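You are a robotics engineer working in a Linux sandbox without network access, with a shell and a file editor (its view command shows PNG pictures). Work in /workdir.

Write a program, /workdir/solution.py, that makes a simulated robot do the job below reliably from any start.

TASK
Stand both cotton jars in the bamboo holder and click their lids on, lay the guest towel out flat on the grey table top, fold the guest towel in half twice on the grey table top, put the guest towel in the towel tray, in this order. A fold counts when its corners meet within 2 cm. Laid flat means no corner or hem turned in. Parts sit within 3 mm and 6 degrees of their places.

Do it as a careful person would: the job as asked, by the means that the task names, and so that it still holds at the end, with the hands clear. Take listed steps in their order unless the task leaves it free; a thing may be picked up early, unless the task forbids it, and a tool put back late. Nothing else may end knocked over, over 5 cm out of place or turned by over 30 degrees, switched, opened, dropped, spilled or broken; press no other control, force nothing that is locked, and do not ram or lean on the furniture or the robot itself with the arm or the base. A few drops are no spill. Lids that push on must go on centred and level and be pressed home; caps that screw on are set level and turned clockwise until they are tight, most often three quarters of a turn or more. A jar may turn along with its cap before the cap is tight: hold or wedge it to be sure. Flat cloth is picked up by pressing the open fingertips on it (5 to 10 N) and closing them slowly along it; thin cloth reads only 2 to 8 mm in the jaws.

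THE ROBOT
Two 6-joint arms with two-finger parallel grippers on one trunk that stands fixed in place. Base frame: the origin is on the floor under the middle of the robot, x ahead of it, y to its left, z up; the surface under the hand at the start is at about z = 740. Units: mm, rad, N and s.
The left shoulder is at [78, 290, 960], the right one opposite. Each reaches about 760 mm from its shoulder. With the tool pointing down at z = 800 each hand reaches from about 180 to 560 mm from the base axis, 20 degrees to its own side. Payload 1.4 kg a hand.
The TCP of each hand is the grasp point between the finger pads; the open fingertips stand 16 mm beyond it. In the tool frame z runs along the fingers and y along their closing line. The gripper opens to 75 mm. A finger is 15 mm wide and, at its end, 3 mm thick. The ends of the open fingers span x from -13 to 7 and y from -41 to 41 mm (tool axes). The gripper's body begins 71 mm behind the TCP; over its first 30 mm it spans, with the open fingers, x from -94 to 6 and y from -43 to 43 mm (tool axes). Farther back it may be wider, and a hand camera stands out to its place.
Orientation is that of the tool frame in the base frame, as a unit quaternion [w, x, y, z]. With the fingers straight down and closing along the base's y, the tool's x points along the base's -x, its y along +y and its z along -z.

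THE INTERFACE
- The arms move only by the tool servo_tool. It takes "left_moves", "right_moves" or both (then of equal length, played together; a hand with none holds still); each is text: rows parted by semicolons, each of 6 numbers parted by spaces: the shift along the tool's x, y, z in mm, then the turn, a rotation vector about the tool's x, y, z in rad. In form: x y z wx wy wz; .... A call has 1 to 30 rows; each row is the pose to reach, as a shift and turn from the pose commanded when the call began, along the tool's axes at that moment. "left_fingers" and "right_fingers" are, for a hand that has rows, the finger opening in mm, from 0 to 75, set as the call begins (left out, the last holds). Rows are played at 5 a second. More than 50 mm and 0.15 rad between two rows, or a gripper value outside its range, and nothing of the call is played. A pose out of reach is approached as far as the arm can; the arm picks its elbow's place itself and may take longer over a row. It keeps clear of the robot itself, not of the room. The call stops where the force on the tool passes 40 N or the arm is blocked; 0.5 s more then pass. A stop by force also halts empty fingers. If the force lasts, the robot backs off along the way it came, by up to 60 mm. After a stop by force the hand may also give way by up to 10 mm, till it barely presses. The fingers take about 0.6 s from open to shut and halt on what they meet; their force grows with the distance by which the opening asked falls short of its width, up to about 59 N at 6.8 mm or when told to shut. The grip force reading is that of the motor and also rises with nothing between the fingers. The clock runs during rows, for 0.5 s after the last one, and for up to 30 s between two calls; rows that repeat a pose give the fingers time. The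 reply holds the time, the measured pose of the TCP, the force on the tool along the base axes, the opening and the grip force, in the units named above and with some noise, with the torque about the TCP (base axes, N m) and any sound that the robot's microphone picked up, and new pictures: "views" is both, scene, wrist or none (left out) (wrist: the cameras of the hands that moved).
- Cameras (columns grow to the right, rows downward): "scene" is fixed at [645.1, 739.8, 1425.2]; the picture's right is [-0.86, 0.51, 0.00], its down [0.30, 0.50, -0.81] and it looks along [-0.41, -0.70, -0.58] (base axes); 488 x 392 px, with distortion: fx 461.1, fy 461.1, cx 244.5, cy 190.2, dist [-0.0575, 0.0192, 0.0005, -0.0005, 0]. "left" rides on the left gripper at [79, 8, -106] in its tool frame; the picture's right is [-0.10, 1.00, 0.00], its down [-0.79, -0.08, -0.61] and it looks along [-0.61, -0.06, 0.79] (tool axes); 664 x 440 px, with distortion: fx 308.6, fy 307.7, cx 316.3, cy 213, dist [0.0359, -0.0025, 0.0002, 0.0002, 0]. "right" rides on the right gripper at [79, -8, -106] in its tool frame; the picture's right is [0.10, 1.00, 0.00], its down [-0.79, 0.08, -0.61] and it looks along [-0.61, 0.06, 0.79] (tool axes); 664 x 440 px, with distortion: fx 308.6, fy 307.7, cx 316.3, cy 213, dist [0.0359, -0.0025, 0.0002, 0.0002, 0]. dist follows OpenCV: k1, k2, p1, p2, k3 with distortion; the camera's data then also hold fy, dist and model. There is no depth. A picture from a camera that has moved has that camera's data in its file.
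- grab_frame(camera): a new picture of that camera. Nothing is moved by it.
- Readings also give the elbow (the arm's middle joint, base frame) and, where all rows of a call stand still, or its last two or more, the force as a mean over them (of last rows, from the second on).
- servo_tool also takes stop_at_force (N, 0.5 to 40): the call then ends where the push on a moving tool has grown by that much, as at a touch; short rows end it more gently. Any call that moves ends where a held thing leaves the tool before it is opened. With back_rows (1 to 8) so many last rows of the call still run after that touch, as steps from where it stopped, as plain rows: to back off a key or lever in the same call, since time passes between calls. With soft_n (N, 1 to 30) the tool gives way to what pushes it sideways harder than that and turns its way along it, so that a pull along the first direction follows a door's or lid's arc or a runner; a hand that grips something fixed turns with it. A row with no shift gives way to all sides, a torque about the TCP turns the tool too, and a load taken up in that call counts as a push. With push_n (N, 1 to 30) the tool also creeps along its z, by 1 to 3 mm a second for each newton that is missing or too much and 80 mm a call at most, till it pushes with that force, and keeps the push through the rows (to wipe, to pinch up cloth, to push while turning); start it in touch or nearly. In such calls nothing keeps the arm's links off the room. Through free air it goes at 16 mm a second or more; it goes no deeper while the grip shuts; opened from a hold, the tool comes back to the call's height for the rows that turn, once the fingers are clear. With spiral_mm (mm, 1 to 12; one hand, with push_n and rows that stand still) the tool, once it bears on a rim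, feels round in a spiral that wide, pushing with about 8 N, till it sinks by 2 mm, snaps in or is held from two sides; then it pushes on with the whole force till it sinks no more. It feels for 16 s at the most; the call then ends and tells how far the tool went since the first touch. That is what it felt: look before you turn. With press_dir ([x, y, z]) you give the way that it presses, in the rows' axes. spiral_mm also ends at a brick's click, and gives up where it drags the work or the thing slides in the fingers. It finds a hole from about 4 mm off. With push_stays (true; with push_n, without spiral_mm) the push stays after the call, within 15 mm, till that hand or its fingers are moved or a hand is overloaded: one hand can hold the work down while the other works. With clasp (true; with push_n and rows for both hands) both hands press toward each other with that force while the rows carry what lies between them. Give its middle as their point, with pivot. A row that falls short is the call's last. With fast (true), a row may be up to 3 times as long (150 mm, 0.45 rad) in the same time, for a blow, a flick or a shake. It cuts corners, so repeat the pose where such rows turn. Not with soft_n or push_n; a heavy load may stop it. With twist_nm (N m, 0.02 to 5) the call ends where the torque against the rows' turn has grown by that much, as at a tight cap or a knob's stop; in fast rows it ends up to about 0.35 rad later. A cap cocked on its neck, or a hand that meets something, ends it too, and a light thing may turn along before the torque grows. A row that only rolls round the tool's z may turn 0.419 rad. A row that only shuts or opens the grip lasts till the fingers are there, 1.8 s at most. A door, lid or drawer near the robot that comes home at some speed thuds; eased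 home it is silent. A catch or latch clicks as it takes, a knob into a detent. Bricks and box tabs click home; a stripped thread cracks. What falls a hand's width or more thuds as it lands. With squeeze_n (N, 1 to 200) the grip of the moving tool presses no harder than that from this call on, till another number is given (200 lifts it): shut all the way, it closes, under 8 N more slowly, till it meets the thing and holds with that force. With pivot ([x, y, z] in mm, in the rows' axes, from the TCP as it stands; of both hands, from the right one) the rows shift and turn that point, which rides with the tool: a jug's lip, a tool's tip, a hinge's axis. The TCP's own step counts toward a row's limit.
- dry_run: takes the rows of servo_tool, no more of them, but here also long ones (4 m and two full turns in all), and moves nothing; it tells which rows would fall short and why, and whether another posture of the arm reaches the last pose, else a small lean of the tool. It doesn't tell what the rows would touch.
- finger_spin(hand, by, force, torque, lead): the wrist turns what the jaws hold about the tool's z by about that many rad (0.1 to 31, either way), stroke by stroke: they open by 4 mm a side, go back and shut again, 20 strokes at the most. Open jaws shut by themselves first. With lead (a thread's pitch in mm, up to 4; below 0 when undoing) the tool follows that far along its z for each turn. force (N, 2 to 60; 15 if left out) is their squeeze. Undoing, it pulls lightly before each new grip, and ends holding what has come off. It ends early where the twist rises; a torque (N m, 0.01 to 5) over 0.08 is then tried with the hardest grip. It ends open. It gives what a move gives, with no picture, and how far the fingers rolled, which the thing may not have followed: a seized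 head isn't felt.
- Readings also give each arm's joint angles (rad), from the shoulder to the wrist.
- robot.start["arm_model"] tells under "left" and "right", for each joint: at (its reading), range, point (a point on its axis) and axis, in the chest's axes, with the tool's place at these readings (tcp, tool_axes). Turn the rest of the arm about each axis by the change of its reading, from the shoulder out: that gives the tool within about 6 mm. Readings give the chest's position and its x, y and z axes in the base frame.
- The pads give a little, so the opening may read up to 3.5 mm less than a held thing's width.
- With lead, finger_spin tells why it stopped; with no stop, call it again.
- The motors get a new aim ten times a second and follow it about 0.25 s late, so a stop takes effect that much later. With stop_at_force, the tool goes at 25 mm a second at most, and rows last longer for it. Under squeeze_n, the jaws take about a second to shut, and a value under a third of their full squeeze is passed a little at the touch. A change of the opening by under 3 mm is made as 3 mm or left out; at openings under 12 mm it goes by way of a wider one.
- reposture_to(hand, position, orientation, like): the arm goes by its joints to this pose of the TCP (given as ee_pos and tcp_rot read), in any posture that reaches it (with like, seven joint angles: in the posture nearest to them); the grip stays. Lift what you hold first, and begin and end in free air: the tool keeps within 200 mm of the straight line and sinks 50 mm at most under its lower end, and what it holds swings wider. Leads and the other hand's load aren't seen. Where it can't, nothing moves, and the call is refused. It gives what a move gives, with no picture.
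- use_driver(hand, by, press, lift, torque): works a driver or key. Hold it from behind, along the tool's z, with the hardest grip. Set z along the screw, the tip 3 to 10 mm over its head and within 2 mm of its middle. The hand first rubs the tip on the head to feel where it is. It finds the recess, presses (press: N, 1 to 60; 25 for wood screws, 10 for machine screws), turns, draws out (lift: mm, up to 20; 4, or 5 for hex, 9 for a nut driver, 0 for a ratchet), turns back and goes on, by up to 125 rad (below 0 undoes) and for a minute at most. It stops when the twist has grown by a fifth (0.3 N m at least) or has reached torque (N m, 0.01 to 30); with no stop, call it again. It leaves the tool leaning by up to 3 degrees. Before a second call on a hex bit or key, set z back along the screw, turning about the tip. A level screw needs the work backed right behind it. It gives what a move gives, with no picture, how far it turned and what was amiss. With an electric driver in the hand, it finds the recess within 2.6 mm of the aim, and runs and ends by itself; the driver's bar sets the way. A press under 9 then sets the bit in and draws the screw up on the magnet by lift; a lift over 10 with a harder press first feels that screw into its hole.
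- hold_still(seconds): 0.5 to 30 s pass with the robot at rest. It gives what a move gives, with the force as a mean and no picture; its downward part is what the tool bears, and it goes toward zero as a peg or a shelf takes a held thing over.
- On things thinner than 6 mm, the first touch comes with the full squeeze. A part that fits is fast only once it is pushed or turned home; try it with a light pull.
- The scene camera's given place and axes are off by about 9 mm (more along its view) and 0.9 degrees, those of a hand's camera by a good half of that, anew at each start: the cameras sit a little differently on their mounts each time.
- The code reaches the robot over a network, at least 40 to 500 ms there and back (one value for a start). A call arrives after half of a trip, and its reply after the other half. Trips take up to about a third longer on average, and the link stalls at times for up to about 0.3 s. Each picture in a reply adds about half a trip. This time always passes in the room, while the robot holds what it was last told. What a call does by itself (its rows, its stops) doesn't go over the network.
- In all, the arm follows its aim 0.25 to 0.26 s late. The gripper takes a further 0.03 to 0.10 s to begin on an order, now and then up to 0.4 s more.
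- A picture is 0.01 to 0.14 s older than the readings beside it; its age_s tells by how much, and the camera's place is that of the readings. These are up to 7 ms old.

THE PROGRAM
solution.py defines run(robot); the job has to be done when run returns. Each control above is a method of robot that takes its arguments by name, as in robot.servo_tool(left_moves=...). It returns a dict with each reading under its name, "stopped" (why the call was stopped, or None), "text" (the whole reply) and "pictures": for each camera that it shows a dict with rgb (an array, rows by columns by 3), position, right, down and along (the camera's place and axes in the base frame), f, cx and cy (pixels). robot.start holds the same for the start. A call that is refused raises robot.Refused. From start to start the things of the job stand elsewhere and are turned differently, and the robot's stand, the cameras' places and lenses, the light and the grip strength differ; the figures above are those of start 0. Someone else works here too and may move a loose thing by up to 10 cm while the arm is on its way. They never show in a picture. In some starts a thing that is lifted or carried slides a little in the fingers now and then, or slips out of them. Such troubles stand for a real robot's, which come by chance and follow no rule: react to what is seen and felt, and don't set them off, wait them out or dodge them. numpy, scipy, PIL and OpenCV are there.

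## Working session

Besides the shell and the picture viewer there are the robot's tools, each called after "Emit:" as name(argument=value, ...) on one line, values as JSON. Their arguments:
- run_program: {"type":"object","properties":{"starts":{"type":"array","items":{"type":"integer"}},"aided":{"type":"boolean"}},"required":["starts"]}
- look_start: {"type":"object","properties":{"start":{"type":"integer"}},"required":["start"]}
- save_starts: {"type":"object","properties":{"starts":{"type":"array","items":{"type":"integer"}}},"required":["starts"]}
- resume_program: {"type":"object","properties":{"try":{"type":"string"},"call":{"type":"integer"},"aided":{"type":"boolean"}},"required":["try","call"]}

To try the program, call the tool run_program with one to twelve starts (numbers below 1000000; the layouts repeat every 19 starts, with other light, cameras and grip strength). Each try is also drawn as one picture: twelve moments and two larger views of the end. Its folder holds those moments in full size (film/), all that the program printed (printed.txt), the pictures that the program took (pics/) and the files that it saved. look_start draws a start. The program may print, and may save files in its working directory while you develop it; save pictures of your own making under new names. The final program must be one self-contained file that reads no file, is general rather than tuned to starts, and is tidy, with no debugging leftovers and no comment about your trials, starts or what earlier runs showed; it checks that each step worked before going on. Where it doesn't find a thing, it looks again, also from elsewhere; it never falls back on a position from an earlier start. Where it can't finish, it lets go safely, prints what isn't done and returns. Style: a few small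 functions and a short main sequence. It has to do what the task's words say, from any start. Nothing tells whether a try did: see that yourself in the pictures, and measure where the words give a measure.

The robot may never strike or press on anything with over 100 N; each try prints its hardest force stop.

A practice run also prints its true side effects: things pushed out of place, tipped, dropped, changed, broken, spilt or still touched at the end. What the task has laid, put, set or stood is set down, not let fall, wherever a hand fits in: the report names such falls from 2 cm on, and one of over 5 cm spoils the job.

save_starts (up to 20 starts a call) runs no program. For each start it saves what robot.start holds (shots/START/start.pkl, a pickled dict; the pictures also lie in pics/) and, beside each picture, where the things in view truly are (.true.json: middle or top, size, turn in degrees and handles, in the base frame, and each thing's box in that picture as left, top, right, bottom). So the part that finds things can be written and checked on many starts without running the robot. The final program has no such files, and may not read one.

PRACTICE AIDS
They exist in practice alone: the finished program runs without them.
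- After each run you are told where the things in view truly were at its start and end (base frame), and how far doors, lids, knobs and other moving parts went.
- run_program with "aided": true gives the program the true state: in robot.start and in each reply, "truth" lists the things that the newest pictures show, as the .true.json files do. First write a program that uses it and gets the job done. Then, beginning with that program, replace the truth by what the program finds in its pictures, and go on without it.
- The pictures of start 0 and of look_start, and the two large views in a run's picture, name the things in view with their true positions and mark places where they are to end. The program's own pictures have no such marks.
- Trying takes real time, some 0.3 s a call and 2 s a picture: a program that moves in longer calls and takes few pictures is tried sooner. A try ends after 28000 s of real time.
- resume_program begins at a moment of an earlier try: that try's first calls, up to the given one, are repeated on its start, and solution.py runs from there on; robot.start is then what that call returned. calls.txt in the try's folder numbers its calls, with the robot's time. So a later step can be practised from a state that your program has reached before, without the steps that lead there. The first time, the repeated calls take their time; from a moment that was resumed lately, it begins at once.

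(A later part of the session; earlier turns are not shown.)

```bash
cd /workdir; sed -n 420,1000p src/p6_towel.py
```

```text
        if max(grip.cost for grip in grips.values()) < np.inf:
            poses = {arm: grips[arm].poses[0] if arm in grips else None for arm in scene.rig.arms}
            scene.park(*[arm for arm in poses if arm not in grips and not holds(arm)])
            if apart(poses) < 0:
                continue
            if pinch(scene, grips, most) or len(grips) == 2:
                return all(holds(arm) for arm in grips)
            missed += choice.values()
    return False


def spot_on(corner):
    return corner.place + PINCH_INSET * corner.inward


def trail(scene, station, arm):
    """Lift the towel by what one hand holds, and draw it out across the station."""
    end = station_points(station, arm.side * (LONG / 2 + 10), -40)
    starts = [station_points(station, -arm.side * across, -40) for across in range(280, -200, -20)]
    start = next(place for place in starts if scene.gap(at_height(place, TABLE)[None]) > 80
                 and carrying(scene, arm, at_height(place, TABLE + 490)) is not None)
    bring(scene, {arm: [at_height((arm.place[:2] + start) / 2, TABLE + 300), at_height(start, TABLE + 490)]}, rest=2)
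    bring(scene, {arm: [at_height(end, TABLE + max(40, 490 - length(start - end)))]})
    DBG("trailed", arm.opening, TRUE(arm))


def span_of(arms):
    return length(fingertips(arms[0].pose) - fingertips(arms[1].pose))


def spread(scene, station):
    """Lift the towel by both hands, stretch it between them and lay it down; tell where they let go."""
    arms = scene.rig.arms
    span = max(span_of(arms) - 20, 220)
    bring(scene, {arm: laying_way(station, arm, span)[:1] for arm in arms})
    while span < 490 and span - span_of(arms) < 20 and all(holds(arm) for arm in arms):
        span += 35
        bring(scene, {arm: laying_way(station, arm, span)[:1] for arm in arms}, step=12)
    span = span_of(arms)
    DBG("taut", span, [a.opening for a in arms], TRUE(*arms))
    bring(scene, {arm: laying_way(station, arm, span) for arm in arms})
    held = np.array([fingertips(arm.pose)[:2] for arm in arms])
    release(scene, *arms, opening=50)
    return held


def likely_corners(cloth, fresh):
    """Places to pinch, the likeliest to be a true corner first; a fresh heap is best taken where it sticks out."""
    def promise(corner):
        return corner.flaw if corner.flaw < 2.5 and not fresh else 15 - length(corner.place - cloth.middle) / 30

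    return [spot_on(corner) for corner in sorted(cloth.corners, key=promise)] + [cloth.middle]


def spread_from_heap(scene, station, spots, **options):
    """Hang the towel by one corner, take what then trails last, which is a corner too, and spread it by both."""
    if not pinch_first(scene, [{arm: place} for place in spots
                               for arm in sorted(scene.rig.arms, key=lambda arm: arm.distance(place))], **options):
        return None
    one, two = sorted(scene.rig.arms, key=holds, reverse=True)
    trail(scene, station, one)
    if not holds(one):
        return None
    cloth = see_towel(scene, station_points(station, two.side * 110, -40))
    corners = sorted(cloth.corners, key=lambda corner: corner.flaw - length(corner.place - one.place[:2]) / 12)
    return spread(scene, station) if pinch_first(scene, [{two: spot_on(corner)} for corner in corners]) else None


def spread_from_peak(scene, station, cloth, held):
    """The towel lies doubled along its diagonal: spread it by the upper free corner and that one's far neighbour."""
    choices = []
    for peak in cloth.corners:
        other = held[length(held - peak.place).argmax()]
        if peak.flaw < 5 and off_segment(peak.place, *held) > 110:
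            leg = max((about_z(angle)[:2, :2] @ peak.inward for angle in (-np.pi / 4, np.pi / 4)),
                      key=lambda leg: leg @ (other - peak.place))
            corner = cloth.corner_near(other, 75)
            places = sorted([spot_on(peak), other if corner is None else spot_on(corner)],
                            key=lambda place: -place @ left_of(station.away))
            DBG("peak", peak.place, peak.flaw, "shows %.3f" % cloth.edge_shows(peak.place, leg))
            choices.append((peak.flaw - 200 * cloth.edge_shows(peak.place, leg), dict(zip(scene.rig.arms, places))))
    return spread(scene, station) if pinch_first(scene, [choice for _, choice in sorted(choices, key=by_first)]) else None


def near_hem(cloth, station):
    """The ends of the towel's near side, if that is long and straight and the towel lies mostly open behind it."""
    box = cloth.box(station.away)
    along = unit(box[3] - box[2])
    course = unit(np.roll(cloth.outline, -3, 0) - np.roll(cloth.outline, 3, 0))
    side = cloth.outline[(course @ along > 0.85) & ((cloth.outline - box[2]) @ left_of(along) < 45)]
    if cloth.share < 0.55 or len(side) < 140 or np.ptp(side @ along) < 325:
        return None
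    ends = side[[(side @ along).argmin(), (side @ along).argmax()]]
    corners = [cloth.corner_near(end, 15, 4) for end in ends]
    return np.array([end if corner is None else corner.place for end, corner in zip(ends, corners)])


def spread_from_side(scene, station, ends, inward):
    """Pinch the top layer near both ends of a side, and spread the towel by these."""
    places = [end + 32 * (arm.side * unit(ends[1] - ends[0]) + inward) for arm, end in zip(scene.rig.arms, ends)]
    return spread(scene, station) if pinch_first(scene, [dict(zip(scene.rig.arms, places))]) else None


def spread_from_hem(scene, station, ends):
    """Take the near hem by its ends, let the towel hang out and lay it down again; tell whether it was gripped."""
    span = length(ends[1] - ends[0]) - 2 * GRIP_INSET
    ways = {arm: laying_way(station, arm, span) for arm in scene.rig.arms}
    grips = plan_hem(scene, ends, {arm: way[[0, -1]] for arm, way in ways.items()}, station.away)
    if grips is None or not (grasp(scene, grips) or any(holds(arm) for arm in grips)):
        return spread_from_side(scene, station, ends, left_of(unit(ends[1] - ends[0]))) is not None
    if all(holds(arm) for arm in grips):
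        bring(scene, {arm: way[:1] for arm, way in ways.items()}, grips, rest=2)
        DBG("hanging", HANG(), TRUE(*ways))
        bring(scene, ways, grips)
        release(scene, *ways)
    return True


def flat_corners(cloth, station):
    """The towel's four corners, if it lies flat with its long sides across."""
    corners = [cloth.corner_near(place, 30, 4.5) for place in cloth.box(station.away)]
    if any(corner is None for corner in corners):
        return None
    places = np.array([corner.place for corner in corners])
    sides = length(places[[0, 2, 0, 1]] - places[[1, 3, 2, 3]])
    DBG("sides", sides, "share %.2f" % cloth.share, places.round().tolist())
    return places if cloth.share > 0.94 and (abs(sides - [LONG, LONG, SHORT, SHORT]) < [20, 20, 14, 14]).all() else None


def hands_off(scene):
    """Set down whatever cloth the hands still hold, and take them off it."""
    arms = [arm for arm in scene.rig.arms if holds(arm)]
    if arms:
        bring(scene, {arm: [at_height(fingertips(arm.pose), TABLE + 30)] for arm in arms})
    arms = [arm for arm in scene.rig.arms if arm.opening < 25]
    if arms:
        release(scene, *arms, opening=50)


def lay_flat(scene, station, near, open_corner=None):
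    """Spread the towel till it lies flat where it can be folded, and tell its corners."""
    held, hem_tries = None, 0
    if open_corner is not None:
        spots = [open_corner.place + inset * open_corner.axes.sum(0) for inset in (38, 55)]
        held, near = spread_from_heap(scene, station, spots, height=12, most=11), station.middle
    for count in range(ROUNDS):
        hands_off(scene)
        cloth = find_towel(scene, near); LIMIT()
        corners, ends, strip = flat_corners(cloth, station), near_hem(cloth, station), neat(cloth, station.away, STRIP)
        DBG("ROUND", count, "share %.2f" % cloth.share, "hem", ends is not None and ends.round().tolist())
        if corners is not None and plan_folds(scene, corners):
            return corners
        if ends is not None and hem_tries < 6:
            held, hem_tries = None, hem_tries + (1 if spread_from_hem(scene, station, ends) else 3)
        elif strip is not None and count % 3 == 0:
            spread_from_side(scene, station, strip[:2], unit(strip[2] - strip[0]))
            held = None
        elif held is not None and length(held[0] - held[1]) > 365:
            spread_from_peak(scene, station, cloth, held)
            held = None
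        else:
            held, hem_tries = spread_from_heap(scene, station, likely_corners(cloth, count == 0)), 0
        near = station.middle
    raise Failed("the towel would not lie flat")


# ---------------------------------------------------------------- folding the towel and putting it away

ROUNDS = 40
WING = 0.92
# A fold: how far from its corner the end is held, how high it is lifted, how far that draws the other end
# nearer, and the way down to that end in two stages, each after a look: how far short of it, and how high.
Fold = namedtuple("Fold", "inset top draw stages")
FIRST = Fold(GRIP_INSET, 165, 100, [[(115, 140), (60, 95), (32, 60)], [(10, 30), (0, 14)]])
SECOND = Fold(70, 230, 140, [[(192, 190), (132, 140)], [(77, 85)], [(46, 50), (26, 24)]])
STRIP, PACKET = (428, 150), (212, 152)
# The inner layer of the second fold comes out longer, so the first fold sets it back by so much at the end
# that will be lifted, and forward by so much at the other.
SET_BACK, SET_FORWARD = 18, 10
# The folded towel is drawn by its closed end. Its tail, which stays on the ground, is so long from its middle, and is
# swung round so far beyond the tray's middle. The hand's stances: how far ahead of that tail, how high, how far it leans.
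TAIL, PIVOT, OVER = 25, 60, 0.15
RISE = [(128, 60, 0.66), (90, 112, 0.5)]
SINK = [(90, 118, 0.5), (112, 66, 0.66), (122, 28, 0.66)]
Move = namedtuple("Move", "cost arm grip goal")
# The corner where the four layers lie free, and the ways from there along the hems and along the open end.
OpenCorner = namedtuple("OpenCorner", "place axes")


def corner_again(view, place, axes, height):
    """Where a corner is now, as one view shows it near where it should be; None if it isn't there."""
    seen = Cloth([view], place, height).corner_at(place, np.array(axes))
    DBG("again", view.arm.name, place, seen is not None and np.array(axes) @ (seen - place))
    return seen


def plan_folds(scene, corners):
    """The grips for the first fold; None if that or any later step is out of reach."""
    away = left_of(unit(corners[3] - corners[2]))
    goals = {arm: [at_height(end - arm.side * GRIP_INSET * left_of(away) + deep * away, TABLE + height)
                   for deep, height in ((0, FIRST.top), (SHORT - FIRST.draw, 14))]
             for arm, end in zip(scene.rig.arms, corners[2:])}
    grips = plan_hem(scene, corners[2:], goals, away)
    return grips if grips and plan_second_fold(scene, corners[2:] + (SHORT - FIRST.draw) * away) else None


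def fold_once(scene, corners):
    """Lift the near hem, which draws the far one nearer, and lay it on that; tell whether it got there."""
    arms, grips = scene.rig.arms, plan_folds(scene, corners)
    if not grasp(scene, grips):
        return False
    bring(scene, {arm: [at_height(grip.edge, TABLE + FIRST.top)] for arm, grip in grips.items()}, grips, step=18)
    far = corners[:2] + FIRST.draw * unit(corners[2:] - corners[:2])
    for stage in FIRST.stages:
        DBG("stage", TRUE(*arms))
        along = unit(far[1] - far[0])
        far = [corner_again(view, place, (view.arm.side * along, -left_of(along)), 3)
               for view, place in zip(scene.rig.views(*arms), far)]
        if any(place is None for place in far):
            return False
        along = unit(far[1] - far[0])
        goals = [end + (arm.side * FIRST.inset + shift) * along - in_jaws(arm) * left_of(along)
                 for arm, end, shift in zip(arms, far, (-SET_FORWARD, -SET_BACK))]
        bring(scene, {arm: [at_height(goal - short * left_of(along), TABLE + height) for short, height in stage]
                      for arm, goal in zip(arms, goals)}, grips, step=15)
    DBG("over", TRUE(*arms))
    brought = all(holds(arm) for arm in arms)
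    curls = {arm: tips_at(at_height(goal + (in_jaws(arm) - 12) * left_of(along), TABLE + 6), arm.aim[:3, :3])
             for arm, goal in zip(arms, goals)}
    release(scene, *arms)
    if brought:
        pat(scene, curls)
    return brought


def in_jaws(arm):
    """How much of a hem lies beyond the fingertips; it is more when they hold it doubled."""
    return 11 if arm.opening < 3 else 28


def plan_second_fold(scene, ends):
    """The easiest way to lay a strip's right end on its left one, given the ends of its hems."""
    along, plans = unit(ends[0] - ends[1]), []
    across, goal = left_of(along), ends[0] - SECOND.draw * along
    for arm in scene.rig.arms if plan_drag(scene, closed_end(OpenCorner(goal, np.array([-along, across])))) else ():
        for grip in itertools.islice(plan_bite(scene, arm, ends[1], SECOND.inset * across, along, 2), 5):
            top, end = (carrying(scene, arm, at_height(place + grip.aside, TABLE + height), grip)
                        for place, height in ((ends[1] + 40 * along, SECOND.top), (goal - 22 * along, 24)))
            if top is None or end is None:
                break
            plans.append(Move(np.arccos(-end[2, 2]) + 2 * slant(grip, end), arm, grip, goal))
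    return min(plans, key=by_first, default=None)


def fold_again(scene, ends):
    """Lay the right end of the folded towel on its left one; tell whether it got there."""
    plan = plan_second_fold(scene, ends)
    if plan is None:
        DBG("no second fold")
        return False
    rig, (_, arm, grip, goal) = scene.rig, plan
    scene.park(rig.other(arm))
    if not grasp(scene, {arm: grip}):
        return False
    bring(scene, {arm: [at_height(grip.edge + ahead * grip.inward, TABLE + height)
                        for ahead, height in ((25, 100), (40, SECOND.top))]}, {arm: grip}, step=18)
    for stage in SECOND.stages:
        DBG("stage", arm.opening, TRUE(arm))
        seen = corner_again(rig.views(arm)[0], goal, (-grip.inward, unit(grip.aside)), 11)
        goal = goal if seen is None else seen
        bring(scene, {arm: [at_height(goal + WING * grip.aside - short * grip.inward, TABLE + height)
                            for short, height in stage]}, {arm: grip}, step=15)
    DBG("over", arm.opening, TRUE(arm), 'lean %.0f' % np.degrees(np.arccos(-arm.pose[2, 2])))
    brought = holds(arm)
    rig.stay([arm], 3, fingers=28)
    rig.move({arm: [shifted(arm.aim, at_height(0.4 * up * grip.inward, up)) for up in (15, 35, 70)]}, step=10)
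    return brought


def neat(cloth, away, size):
    """The corners of the rectangle round the folded towel, if it fills that and has about a size."""
    box = cloth.box(away)
    sides = np.sort(length(box[0] - box[1:3]))[::-1]
    fill = cloth.share * LONG * SHORT / sides.prod()
    DBG("box", box.round().tolist(), sides, "fill %.2f" % fill, REL(away))
    return box if fill > 0.82 and (abs(sides - size) < [24, 19]).all() else None


def open_corner(box, toward_it):
    """That corner of the rectangle round the folded towel which lies most in a direction."""
    at = (box @ toward_it).argmax()
    return OpenCorner(box[at], unit(box[np.argsort(-length(box - box[at]))[1:3]] - box[at]))


def fold_twice(scene, station, corners):
    """Fold the flat towel twice, looking at each fold; tell its open corner, if there is one, and whether it is neat."""
    if not fold_once(scene, corners):
        return None, False
    DBG("FOLD1")
    strip = neat(see_towel(scene, corners[2:].mean(0) + 115 * station.away, 8), station.away, STRIP)
    if strip is None or not fold_again(scene, strip[:2]):
        return None, False
    DBG("FOLD2")
    cloth = see_towel(scene, strip.mean(0), 12)
    corner = open_corner(cloth.box(station.away), station.away + left_of(station.away))
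    CLOSE(corner)
    return corner, neat(cloth, station.away, PACKET) is not None


def towing(scene, arm, grip, tail, way, stance):
    """The hand's pose when it draws the folded towel a way, with the towel's tail at a place; None if out of reach."""
    ahead, height, lean = stance
    turned = grip._replace(yaw=grip.yaw + way - heading(-grip.inward))
    pose = carrying(scene, arm, at_height(tail + ahead * toward(way), TABLE + height), turned)
    return pose if pose is None else leaned(scene, arm, pose, toward(way), np.linspace(lean, 0, 4))


def into_tray(scene, arm, grip):
    """The hand's poses that draw the folded towel over the tray's rim, swing it lengthwise and lay it down."""
    tray = scene.one("tray")
    lie = min((tray.pose[:2, 1], -tray.pose[:2, 1]), key=lambda lie: lie @ (tray.place - arm.foot)[:2])
    start, end = grip.edge + (PACKET[0] - TAIL) * grip.inward, tray.place[:2] - PIVOT * lie
    first, second, third = np.unwrap([heading(-grip.inward), heading(end - start), heading(lie)])
    steps = [(start, first, stance) for stance in RISE]
    steps += [(tail, second, RISE[-1]) for tail in np.linspace(start, end, 4)]
    steps += [(end, way, RISE[-1]) for way in np.linspace(second, third + OVER * np.sign(third - second), 6)[1:]]
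    steps += [(end, third, stance) for stance in SINK]
    way = [towing(scene, arm, grip, *step) for step in steps]
    return None if any(pose is None for pose in way) else way


def plan_drag(scene, corner):
    """The hand and grip that take the folded towel by its closed end, and their way into the tray."""
    inward, across = corner.axes
    arm = min(scene.rig.arms, key=lambda arm: arm.distance(scene.one("tray").place))
    for grip in itertools.islice(plan_bite(scene, arm, corner.place, PACKET[1] / 2 * across, inward, 4), 4):
        way = into_tray(scene, arm, grip)
        if way:
            return Move(grip.cost, arm, grip, way)
    return None


def slip_out(scene, arm, pose):
    """Let go of an edge at a pose: open with the lower finger kept still, and draw the fingers back."""
    pose = shifted(pose, 11 * pose[:3, 1] * np.sign(pose[2, 1]))
    scene.rig.move({arm: [pose]}, rest=2, fingers=32)
    scene.rig.move({arm: [backed(pose, 50), shifted(backed(pose, 70), 20 * UP)]}, step=10)


def put_away(scene, corner):
    """Draw the folded towel into the tray; tell its open corner, and whether it lies within the rim and still neat."""
    rig, tray = scene.rig, scene.one("tray")
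    scene.search(tray)
    plan = plan_drag(scene, closed_end(corner))
    if plan is None:
        DBG("no drag")
        return corner, False
    _, arm, grip, way = plan
    scene.park(rig.other(arm))
    if not (grasp(scene, {arm: grip}) or grasp(scene, {arm: grip})):
        return corner, False
    DBG('leans', [int(np.degrees(np.arcsin(p[2, 1]))) for p in way], REL())
    rig.move({arm: way[:-3]}, step=12)
    DBG("swung", arm.opening, REL())
    rig.move({arm: way[-3:]}, step=10)
    DBG("down", arm.opening, REL())
    slip_out(scene, arm, way[-1])
    DBG("TRAY")
    cloth = see_towel(scene, tray.place[:2], 18)
    beyond = outside("tray", carry(inverse(tray.pose), np.insert(cloth.outline, 2, 0, -1))).max()
    outward = unit(tray.place - fingertips(way[-1]))[:2]
    corner = open_corner(cloth.box(outward), outward - left_of(outward))
    DBG("beyond", beyond, "middle", carry(inverse(tray.pose), at_height(cloth.box(outward).mean(0), 0))[:2], "turn", np.degrees(np.arcsin(corner.axes[0] @ tray.pose[:2, 0])))
    CLOSE(corner)
    return corner, neat(cloth, outward, PACKET) is not None and beyond < 0


def closed_end(corner):
    along, across = corner.axes
    return OpenCorner(corner.place + PACKET[0] * along, np.array([-along, across]))


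def do_towel(scene):
    """Flatten and fold the towel and put it in the tray, beginning anew wherever a step comes out wrong."""
    heap = scene.one("towel")
    scene.things.remove(heap)
    near, corner = heap.place[:2], None
    for _ in range(8):
        station = find_station(scene)
        corner, good = fold_twice(scene, station, lay_flat(scene, station, near, corner))
        if good:
            corner, good = put_away(scene, corner)
        if good and ENOUGH():
            return
        near = station.middle
    raise Failed("the towel would not fold neatly")


# ---------------------------------------------------------------- making room

SHIFTS = [at_height(distance * toward(angle), 0) for distance in range(20, 201, 15) for angle in np.arange(18) * np.pi / 9]


def footprint(thing):
    steps = np.linspace(-0.5, 0.5, 9)
    return carry(thing.pose, np.array(list(itertools.product(steps, steps, [0]))) * (*KINDS[thing.kind].size, 0))


def handles(scene, thing, arm, tilt):
    """Poses and openings with which a hand holds the tray by its rim, or the holder by a jar that stands in it."""
    if thing.kind == "tray":
        rims = carry(thing.pose, [(112, 0, 14), (-112, 0, 14), (0, 142, 14), (0, -142, 14)])
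        return [(tips_at(rim, aimed(heading(rim - thing.place) + spin, tilt)), 30)
                for rim in rims for spin in (np.pi / 2, -np.pi / 2)]
    return [(hand_on(JARS[0], place, arm.bearing(place) + swerve, tilt), 68)
            for swerve in (0, 0.4, -0.4, 0.8, -0.8) for place in pockets(scene)]


def slide(scene, thing, goal):
    """Slide the tray or the holder along the table toward a pose; tell whether a hand could get at it."""
    rig, change = scene.rig, goal @ inverse(thing.pose)
    for tilt, arm in itertools.product(TILTS, sorted(rig.arms, key=lambda arm: arm.distance(thing.place))):
        for pose, opening in handles(scene, thing, arm, tilt):
            shift = carry(change, pose[:3, 3]) - pose[:3, 3]
            if length(shift) < 0.9 * length(goal[:3, 3] - thing.place):
                continue
            held = [one for one in scene.things if outside(one.kind, carry(inverse(one.pose), pose[:3, 3])) < 12]
            poses = [backed(end, back) for end in (pose, shifted(pose, shift)) for back in (0, 45, 90)]
            if min(arm.slack(one) for one in poses) < 0.1 or min(
                    scene.room(arm, one, opening, held if k < 3 else scene.things) for k, one in enumerate(poses)) < 8:
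                continue
            DBG("slide", thing.kind, shift, arm.name, np.degrees(tilt))
            scene.park(rig.other(arm))
            scene.go({arm: poses[2]}, room=40, fingers=opening)
            if not rig.move({arm: [backed(pose, back) for back in (45, 20, 8, 3, 0)]}, 12):
                rig.stay([arm], 6, fingers=0, squeeze_n=SQUEEZE)
                rig.move({arm: [poses[3]]}, step=6, rest=1)
                scene.moved(thing, shifted(thing.pose, at_height(arm.place - pose[:3, 3], 0)))
                rig.stay([arm], 4, fingers=opening)
            rig.move({arm: [backed(arm.pose, 45), backed(arm.pose, 90)]}, 20)
            return True
    return False


def slide_clear(scene, thing, clear):
    """Slide a thing the shortest free way, till a measure of its footprint's room is met."""
    own = [thing] + scene.all(*LOOSE)
    for _ in range(3):
        points = footprint(thing)
        if clear(points) > -15:
            return
        room, margin = min(15, scene.gap(points, own)), min(130, scene.inside_table(points).min())
        if not any(slide(scene, thing, shifted(thing.pose, shift)) for shift in SHIFTS if clear(points + shift) > 0
                   and scene.inside_table(points + shift).min() >= margin and scene.gap(points + shift, own) >= room):
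            return
        scene.search(thing)


def make_room(scene):
    """Draw the tray out from under the robot's platform, and the holder off the place where the towel is to lie."""
    slide_clear(scene, scene.one("tray"), lambda points: scene.stand_gap(points + 88 * UP) - 10)
    station = find_station(scene, holder_yields=True)
    slide_clear(scene, scene.one("holder"), lambda points: clearance(station, points) - 42)


def put_back(scene, homes):
    """Slide back to {thing: pose} what has been moved aside."""
    for thing, home in homes.items():
        for _ in range(3):
            if length(footprint(Thing(thing.kind, home)) - footprint(thing)).max() > 35:
                scene.search(thing)
                if slide(scene, thing, home):
                    scene.search(thing)
```

```bash
cd /workdir; cat src/p1_geometry.py src/p2_motion.py
```

```text
"""Stand two cotton jars in their holder and lid them; flatten, fold and put away a guest towel.

The arms' readings are centimetres and degrees off, so the program first looks round with the hand
cameras and fits the arms' errors together with the places of the things. All poses after that are
true ones: 4 x 4 matrices in the base frame, in millimetres.
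"""
import copy
import itertools
from collections import namedtuple
from contextlib import suppress
from functools import cached_property
from operator import itemgetter

import cv2
import numpy as np
from scipy.ndimage import gaussian_filter1d, map_coordinates, maximum_filter1d
from scipy.spatial.transform import Rotation

TABLE = 740.0
UP = np.array([0.0, 0.0, 1.0])
by_first = itemgetter(0)


class Failed(Exception):
    """A step could not be done."""


# ---------------------------------------------------------------- geometry

def turn(vector):
    return cv2.Rodrigues(np.asarray(vector, float))[0]


def turn_of(rotation):
    sine = (rotation - rotation.T)[[2, 0, 1], [1, 2, 0]] / 2
    if np.trace(rotation) < 0:
        return Rotation.from_matrix(rotation).as_rotvec()
    return sine / np.sinc(np.arctan2(length(sine), (np.trace(rotation) - 1) / 2) / np.pi)


def about_y(angle):
    return turn([0, angle, 0])


def about_z(angle):
    return turn([0, 0, angle])


def frame(place=(0, 0, 0), rotation=None):
    pose = np.eye(4)
    pose[:3, 3] = place
    if rotation is not None:
        pose[:3, :3] = rotation
    return pose


def nudge(twist):
    return frame(twist[:3], turn(twist[3:]))


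def twist_of(pose):
    return np.r_[pose[:3, 3], turn_of(pose[:3, :3])]


def inverse(pose):
    return frame(-pose[:3, 3] @ pose[:3, :3], pose[:3, :3].T)


def carry(pose, points):
    return np.asarray(points, float) @ pose[:3, :3].T + pose[:3, 3]


def shifted(pose, shift):
    return frame(shift) @ pose


def raised(pose, z):
    return shifted(pose, UP * max(0, z - pose[2, 3]))


def between(first, last, share):
    swing = turn(share * turn_of(first[:3, :3].T @ last[:3, :3]))
    return frame(first[:3, 3] + share * (last[:3, 3] - first[:3, 3]), first[:3, :3] @ swing)


def length(vector):
    return np.sqrt(np.einsum("...i,...i", vector, vector))


def unit(vector):
    return vector / (length(vector)[..., None] + 1e-12)


def heading(vector):
    return np.arctan2(vector[1], vector[0])


def toward(angle):
    return np.array([np.cos(angle), np.sin(angle)])


def left_of(vector):
    return np.stack([-vector[..., 1], vector[..., 0]], -1)


def at_height(place, z):
    return np.array([place[0], place[1], z])


def upright(pose, z):
    return frame(at_height(pose[:2, 3], z), about_z(heading(pose[:, 0])))


def off_segment(points, first, last):
    share = np.clip((points - first) @ (last - first) / (length(last - first) ** 2 + 1e-9), 0, 1)
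    return length(points - first - share[..., None] * (last - first))


# ---------------------------------------------------------------- the arms' geometry

DOWN = np.diag([-1.0, 1.0, -1.0])
LOWEST = np.array([-2.583, -1.536, 0.5, -1.536, 0.035, -2.059])
HIGHEST = np.array([3.019, 2.059, 3.054, 1.536, 3.107, 2.059])
UPPER_ARM, FOREARM, WRIST_DROP = 264.0, np.array([245.0, 0, 60]), 74.0
WRIST_TO_TCP = np.array([44.0, 0, 166.3])
# The arm's errors: six joint offsets, the shift and lean of its foot, the give of four joints.
USUAL_ERRORS = np.r_[np.zeros(10), -0.012, 0, 1e-3, 1.8e-3, 5.5e-3, 0.03]
ERROR_SPREAD = np.r_[0.02, 0.02, 0.02, 0.06, 0.04, 0.06, 12, 7, 6, 0.004, 0.008, 0.002, 5e-4, 1e-3, 2e-3, 0.016]
STIFFNESS = np.array([420.0, 420.0, 280.0, 24.0, 24.0, 24.0])
CAMERA_MOUNT = {"left": frame([79.5, 7.9, -105.7], turn([-0.496, -0.548, 1.602])),
                "right": frame([79.5, -7.9, -105.7], turn([-0.533, -0.484, 1.416]))}


def aimed(bearing, tilt=0.0, spin=0.0):
    """The tool pointing down, leaned out along a bearing by tilt and rolled about its axis by spin."""
    return about_z(bearing) @ about_y(-tilt) @ about_z(spin) @ DOWN


class Arm:
    """One arm: its chain of joints, its fitted errors and its camera's mount."""

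    def __init__(self, name):
        self.name = name
        self.side = 1.0 if name == "left" else -1.0
        self.foot = np.array([60.0, 300.0 * self.side, 960.0])
        self.errors = USUAL_ERRORS.copy()
        self.mount = CAMERA_MOUNT[name]
        self.white = self.reading = self.joints = self.opening = self.force = self.held = self.order = None
        self.calls = 0

    def chain(self, joints):
        """The tool's pose and the places of shoulder, elbow and the two wrist joints, as built."""
        rotation = about_z(-self.side * joints[0])
        places = [self.foot + rotation[:, 0] * 20]
        links = (UP * UPPER_ARM, FOREARM, -UP * WRIST_DROP)
        for angle, link in zip(joints[1:4] - [0, np.pi / 2, np.pi / 2], links):
            rotation = rotation @ about_y(angle)
            places.append(places[-1] + rotation @ link)
        rotation = rotation @ turn([self.side * (joints[4] - np.pi / 2), 0, 0])
        rotation = rotation @ about_z(self.side * joints[5]) @ DOWN
        return frame(places[-1] + rotation @ WRIST_TO_TCP, rotation), np.array(places)

    def solve(self, pose):
        """The joint angles of a pose as built; one out of reach gives a straight elbow."""
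        wrist = carry(pose, -WRIST_TO_TCP) - self.foot
        bearing = heading(wrist)
        m = about_z(-bearing) @ pose[:3, :3] @ DOWN
        pitch, sway = np.arctan2(m[0, 2], m[2, 2]), np.arcsin(np.clip(-m[1, 2], -1, 1))
        out = length(wrist[:2]) - 20 + WRIST_DROP * np.sin(pitch)
        up = wrist[2] + WRIST_DROP * np.cos(pitch)
        fore = length(FOREARM)
        bend = np.arccos(np.clip((out**2 + up**2 - UPPER_ARM**2 - fore**2) / (2 * UPPER_ARM * fore), -1, 1))
        shoulder = np.arctan2(out, up) - np.arctan2(fore * np.sin(bend), UPPER_ARM + fore * np.cos(bend))
        elbow = bend + np.arctan2(FOREARM[2], FOREARM[0])
        return np.array([-self.side * bearing, shoulder, elbow, pitch + np.pi - shoulder - elbow,
                         np.pi / 2 + self.side * sway, self.side * np.arctan2(m[1, 0], m[1, 1])])

    def load(self, joints):
        """The torque of the arm's own weight on its second to fifth joint, in N m."""
        tool, places = self.chain(joints)
        middles = np.vstack([(places[:3] + places[1:]) / 2, places[3] + tool[:3, :3] @ [5, 0, 57]])
        weights = np.array([12.8, 9.8, 4.4, 11.3]) / 1000
        moments = np.array([weights[k:] @ (middles[k:, :2] - places[k, :2]) for k in range(4)])
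        out = toward(-self.side * joints[0])
        return np.r_[moments[:3] @ out, self.side * np.cos(joints[1:4].sum()) * moments[3] @ left_of(out)]

    def truly(self, joints, errors=None, load=None):
        """Where the tool truly is when the motors read these angles."""
        errors = self.errors if errors is None else errors
        give = np.r_[0, errors[12:] * (self.load(joints) if load is None else load), 0]
        stand = frame(self.foot) @ nudge(errors[6:12]) @ frame(-self.foot)
        return stand @ self.chain(joints + errors[:6] + give)[0]

    def to_joints(self, pose):
        """The motor angles that put the tool truly at a pose."""
        stand = frame(self.foot) @ nudge(self.errors[6:12]) @ frame(-self.foot)
        joints = self.solve(inverse(stand) @ pose) - self.errors[:6]
        return joints - np.r_[0, self.errors[12:] * self.load(joints), 0]

    def slack(self, pose):
        """How far, in rad, the joints stay from their ends, and the elbow from straight; below zero: out of reach."""
        joints = self.to_joints(pose)
        return min(((joints - LOWEST) * [1, 1, 0.5, 1, 1, 1]).min(), (HIGHEST - joints).min())

    def eased(self, pose):
        """A pose, leaned outward as far as it takes to keep the elbow bent: a straight arm reads false forces."""
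        axis = at_height(-left_of(toward(self.bearing(pose[:3, 3]))), 0)
        poses = (frame(pose[:3, 3], turn(angle * axis) @ pose[:3, :3]) for angle in np.arange(0, 0.6, 0.03))
        return next((one for one in poses if self.to_joints(one)[2] > LOWEST[2] + 0.06), pose)

    def pressing(self, pose, force):
        """The pose to aim at so that the soft joints push straight down with a force, the tool resting at a pose."""
        joints = self.to_joints(pose)
        levers = self.chain(joints)[0][2, 3] - np.array([self.chain(joints + step)[0][2, 3] for step in np.eye(6) / 1000])
        return self.truly(joints + force * levers / STIFFNESS)

    def swing(self, first, last):
        """Poses from one to another with the joints turning evenly, no lower than a straight line."""
        start, end = self.to_joints(first), self.to_joints(last)
        count = rows_between(first, last, ROW_SHIFT)
        path = [self.truly(start + (end - start) * (k + 1) / count) for k in range(count)]
        heights = np.linspace(first[2, 3], last[2, 3], count + 1)[1:]
        return [raised(pose, z) for pose, z in zip(path[:-1], heights)] + [last]

    def bearing(self, place):
        return heading(np.asarray(place)[:2] - self.foot[:2])

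    def distance(self, place):
        return length(np.asarray(place)[:2] - self.foot[:2])

    def polar(self, inward, distance, z, tilt=0.0, spin=0.0):
        """A pose by its bearing toward the robot's middle and its distance from the arm's foot."""
        bearing = -self.side * inward
        place = at_height(self.foot[:2] + distance * toward(bearing), z)
        return frame(place, aimed(bearing, tilt, -self.side * spin))

    def body(self, pose=None):
        """Points along the arm and its hand, at a pose or as they stand."""
        tool, places = self.chain(self.joints if pose is None else self.to_joints(pose))
        line = np.vstack([places, carry(tool, [[-44, 0, -100], [0, 0, -30], [0, 0, -100], [79, 0, -106]])])
        return np.linspace(line[:-1], line[1:], 6).reshape(-1, 3)

    @property
    def pose(self):
        return self.truly(self.joints)

    @property
    def place(self):
        return self.pose[:3, 3]

    @property
    def aim(self):
        """The pose that the arm was last told to take."""
        return self.truly(self.solve(self.order))

    def built(self, pose):
        """What the arm reads when it truly is at a pose."""
        return self.chain(self.to_joints(pose))[0]


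# ---------------------------------------------------------------- moving

ROW_SHIFT, ROW_TURN = 45.0, 0.13


def rows_between(first, last, step):
    shift = length(last[:3, 3] - first[:3, 3])
    swing = length(turn_of(first[:3, :3].T @ last[:3, :3]))
    return int(np.ceil(max(1, shift / step, swing / ROW_TURN)))


class Rig:
    """The robot, commanded in true poses."""

    def __init__(self, robot):
        self.robot, self.heard, self.stopped = robot, "", False
        self.arms = (Arm("left"), Arm("right"))
        self.note(robot.start)
        for arm in self.arms:
            arm.order = arm.reading

    def other(self, arm):
        return self.arms[arm is self.arms[0]]

    def note(self, reply):
        self.reply = reply
        self.heard += str(reply.get("heard", ""))
        for arm in self.arms:
            w, x, y, z = reply[arm.name + "_tcp_rot"]
            arm.reading = frame(reply[arm.name + "_ee_pos"], Rotation.from_quat([x, y, z, w]).as_matrix())
            arm.joints = arm.solve(arm.reading)
            arm.opening = reply[arm.name + "_opening"]
            arm.force = np.array(reply[arm.name + "_ft_force"])

    def send(self, rows, fingers=None, touching=False, **options):
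        """Play {arm: [pose from the last order, ...]} in one call; tell whether it stopped early."""
        for arm, poses in rows.items():
            options[arm.name + "_moves"] = "; ".join(" ".join("%.4f" % v for v in twist_of(p)) for p in poses)
            if fingers is not None:
                options[arm.name + "_fingers"] = fingers
        self.note(self.robot.servo_tool(**options))
        self.stopped = bool(self.reply["stopped"]) or any("out of reach" in key for key in self.reply)
        for arm, poses in rows.items():
            # The standing order is not told: after a stop or a push it is the reading, and near it in free air.
            arm.calls = 1 if self.stopped or "push_n" in options else min(arm.calls + 1, 6)
            arm.order = between(arm.reading, arm.order @ poses[-1], 1 if touching and arm.calls > 1 else 1 - 1 / arm.calls)
        return self.stopped

    def play(self, steps, views=None, **options):
        """Play {arm: [pose, ...]}, a row for each pose."""
        count = len(next(iter(steps.values())))
        for begin in range(0, count, 30):
            if views and begin + 30 >= count:
                options["views"] = views
            if self.send({arm: [inverse(arm.order) @ arm.built(pose) for pose in poses[begin:begin + 30]]
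                          for arm, poses in steps.items()}, **options):
                break
        return self.stopped

    def move(self, ways, step=ROW_SHIFT, rest=0, **options):
        """Move in straight lines through {arm: [pose, ...]}, both arms in time, and rest so many rows."""
        steps = {arm: [arm.aim] for arm in ways}
        for index in range(max(len(way) for way in ways.values())):
            goals = {arm: arm.eased(way[min(index, len(way) - 1)]) for arm, way in ways.items()}
            count = max(rows_between(steps[arm][-1], goal, step) for arm, goal in goals.items())
            for arm, goal in goals.items():
                steps[arm] += [between(steps[arm][-1], goal, (k + 1) / count) for k in range(count)]
        return self.play({arm: poses[1:] + poses[-1:] * rest for arm, poses in steps.items()}, **options)

    def stay(self, arms, rows, **options):
        return self.send({arm: [np.eye(4)] * rows for arm in arms}, **options)

    def press(self, arm, force):
        """Push straight down from where the tool rests, slowly up to a force, and ease off again."""
        shares = np.r_[np.linspace(0.1, 1, 10), 1, 1, 0.7, 0.4, 0.15, 0]
        return self.play({arm: [arm.pressing(arm.pose, force * share) for share in shares]})

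    def views(self, *arms):
        """Pictures from some hands, once they have come to rest."""
        for _ in range(4):
            before = [arm.place for arm in arms]
            self.stay(arms, 1, views="wrist")
            if max(length(arm.place - place) for arm, place in zip(arms, before)) < 2.5:
                break
        return [View(arm, self.reply["pictures"][arm.name], self.other(arm).body()) for arm in arms]
```

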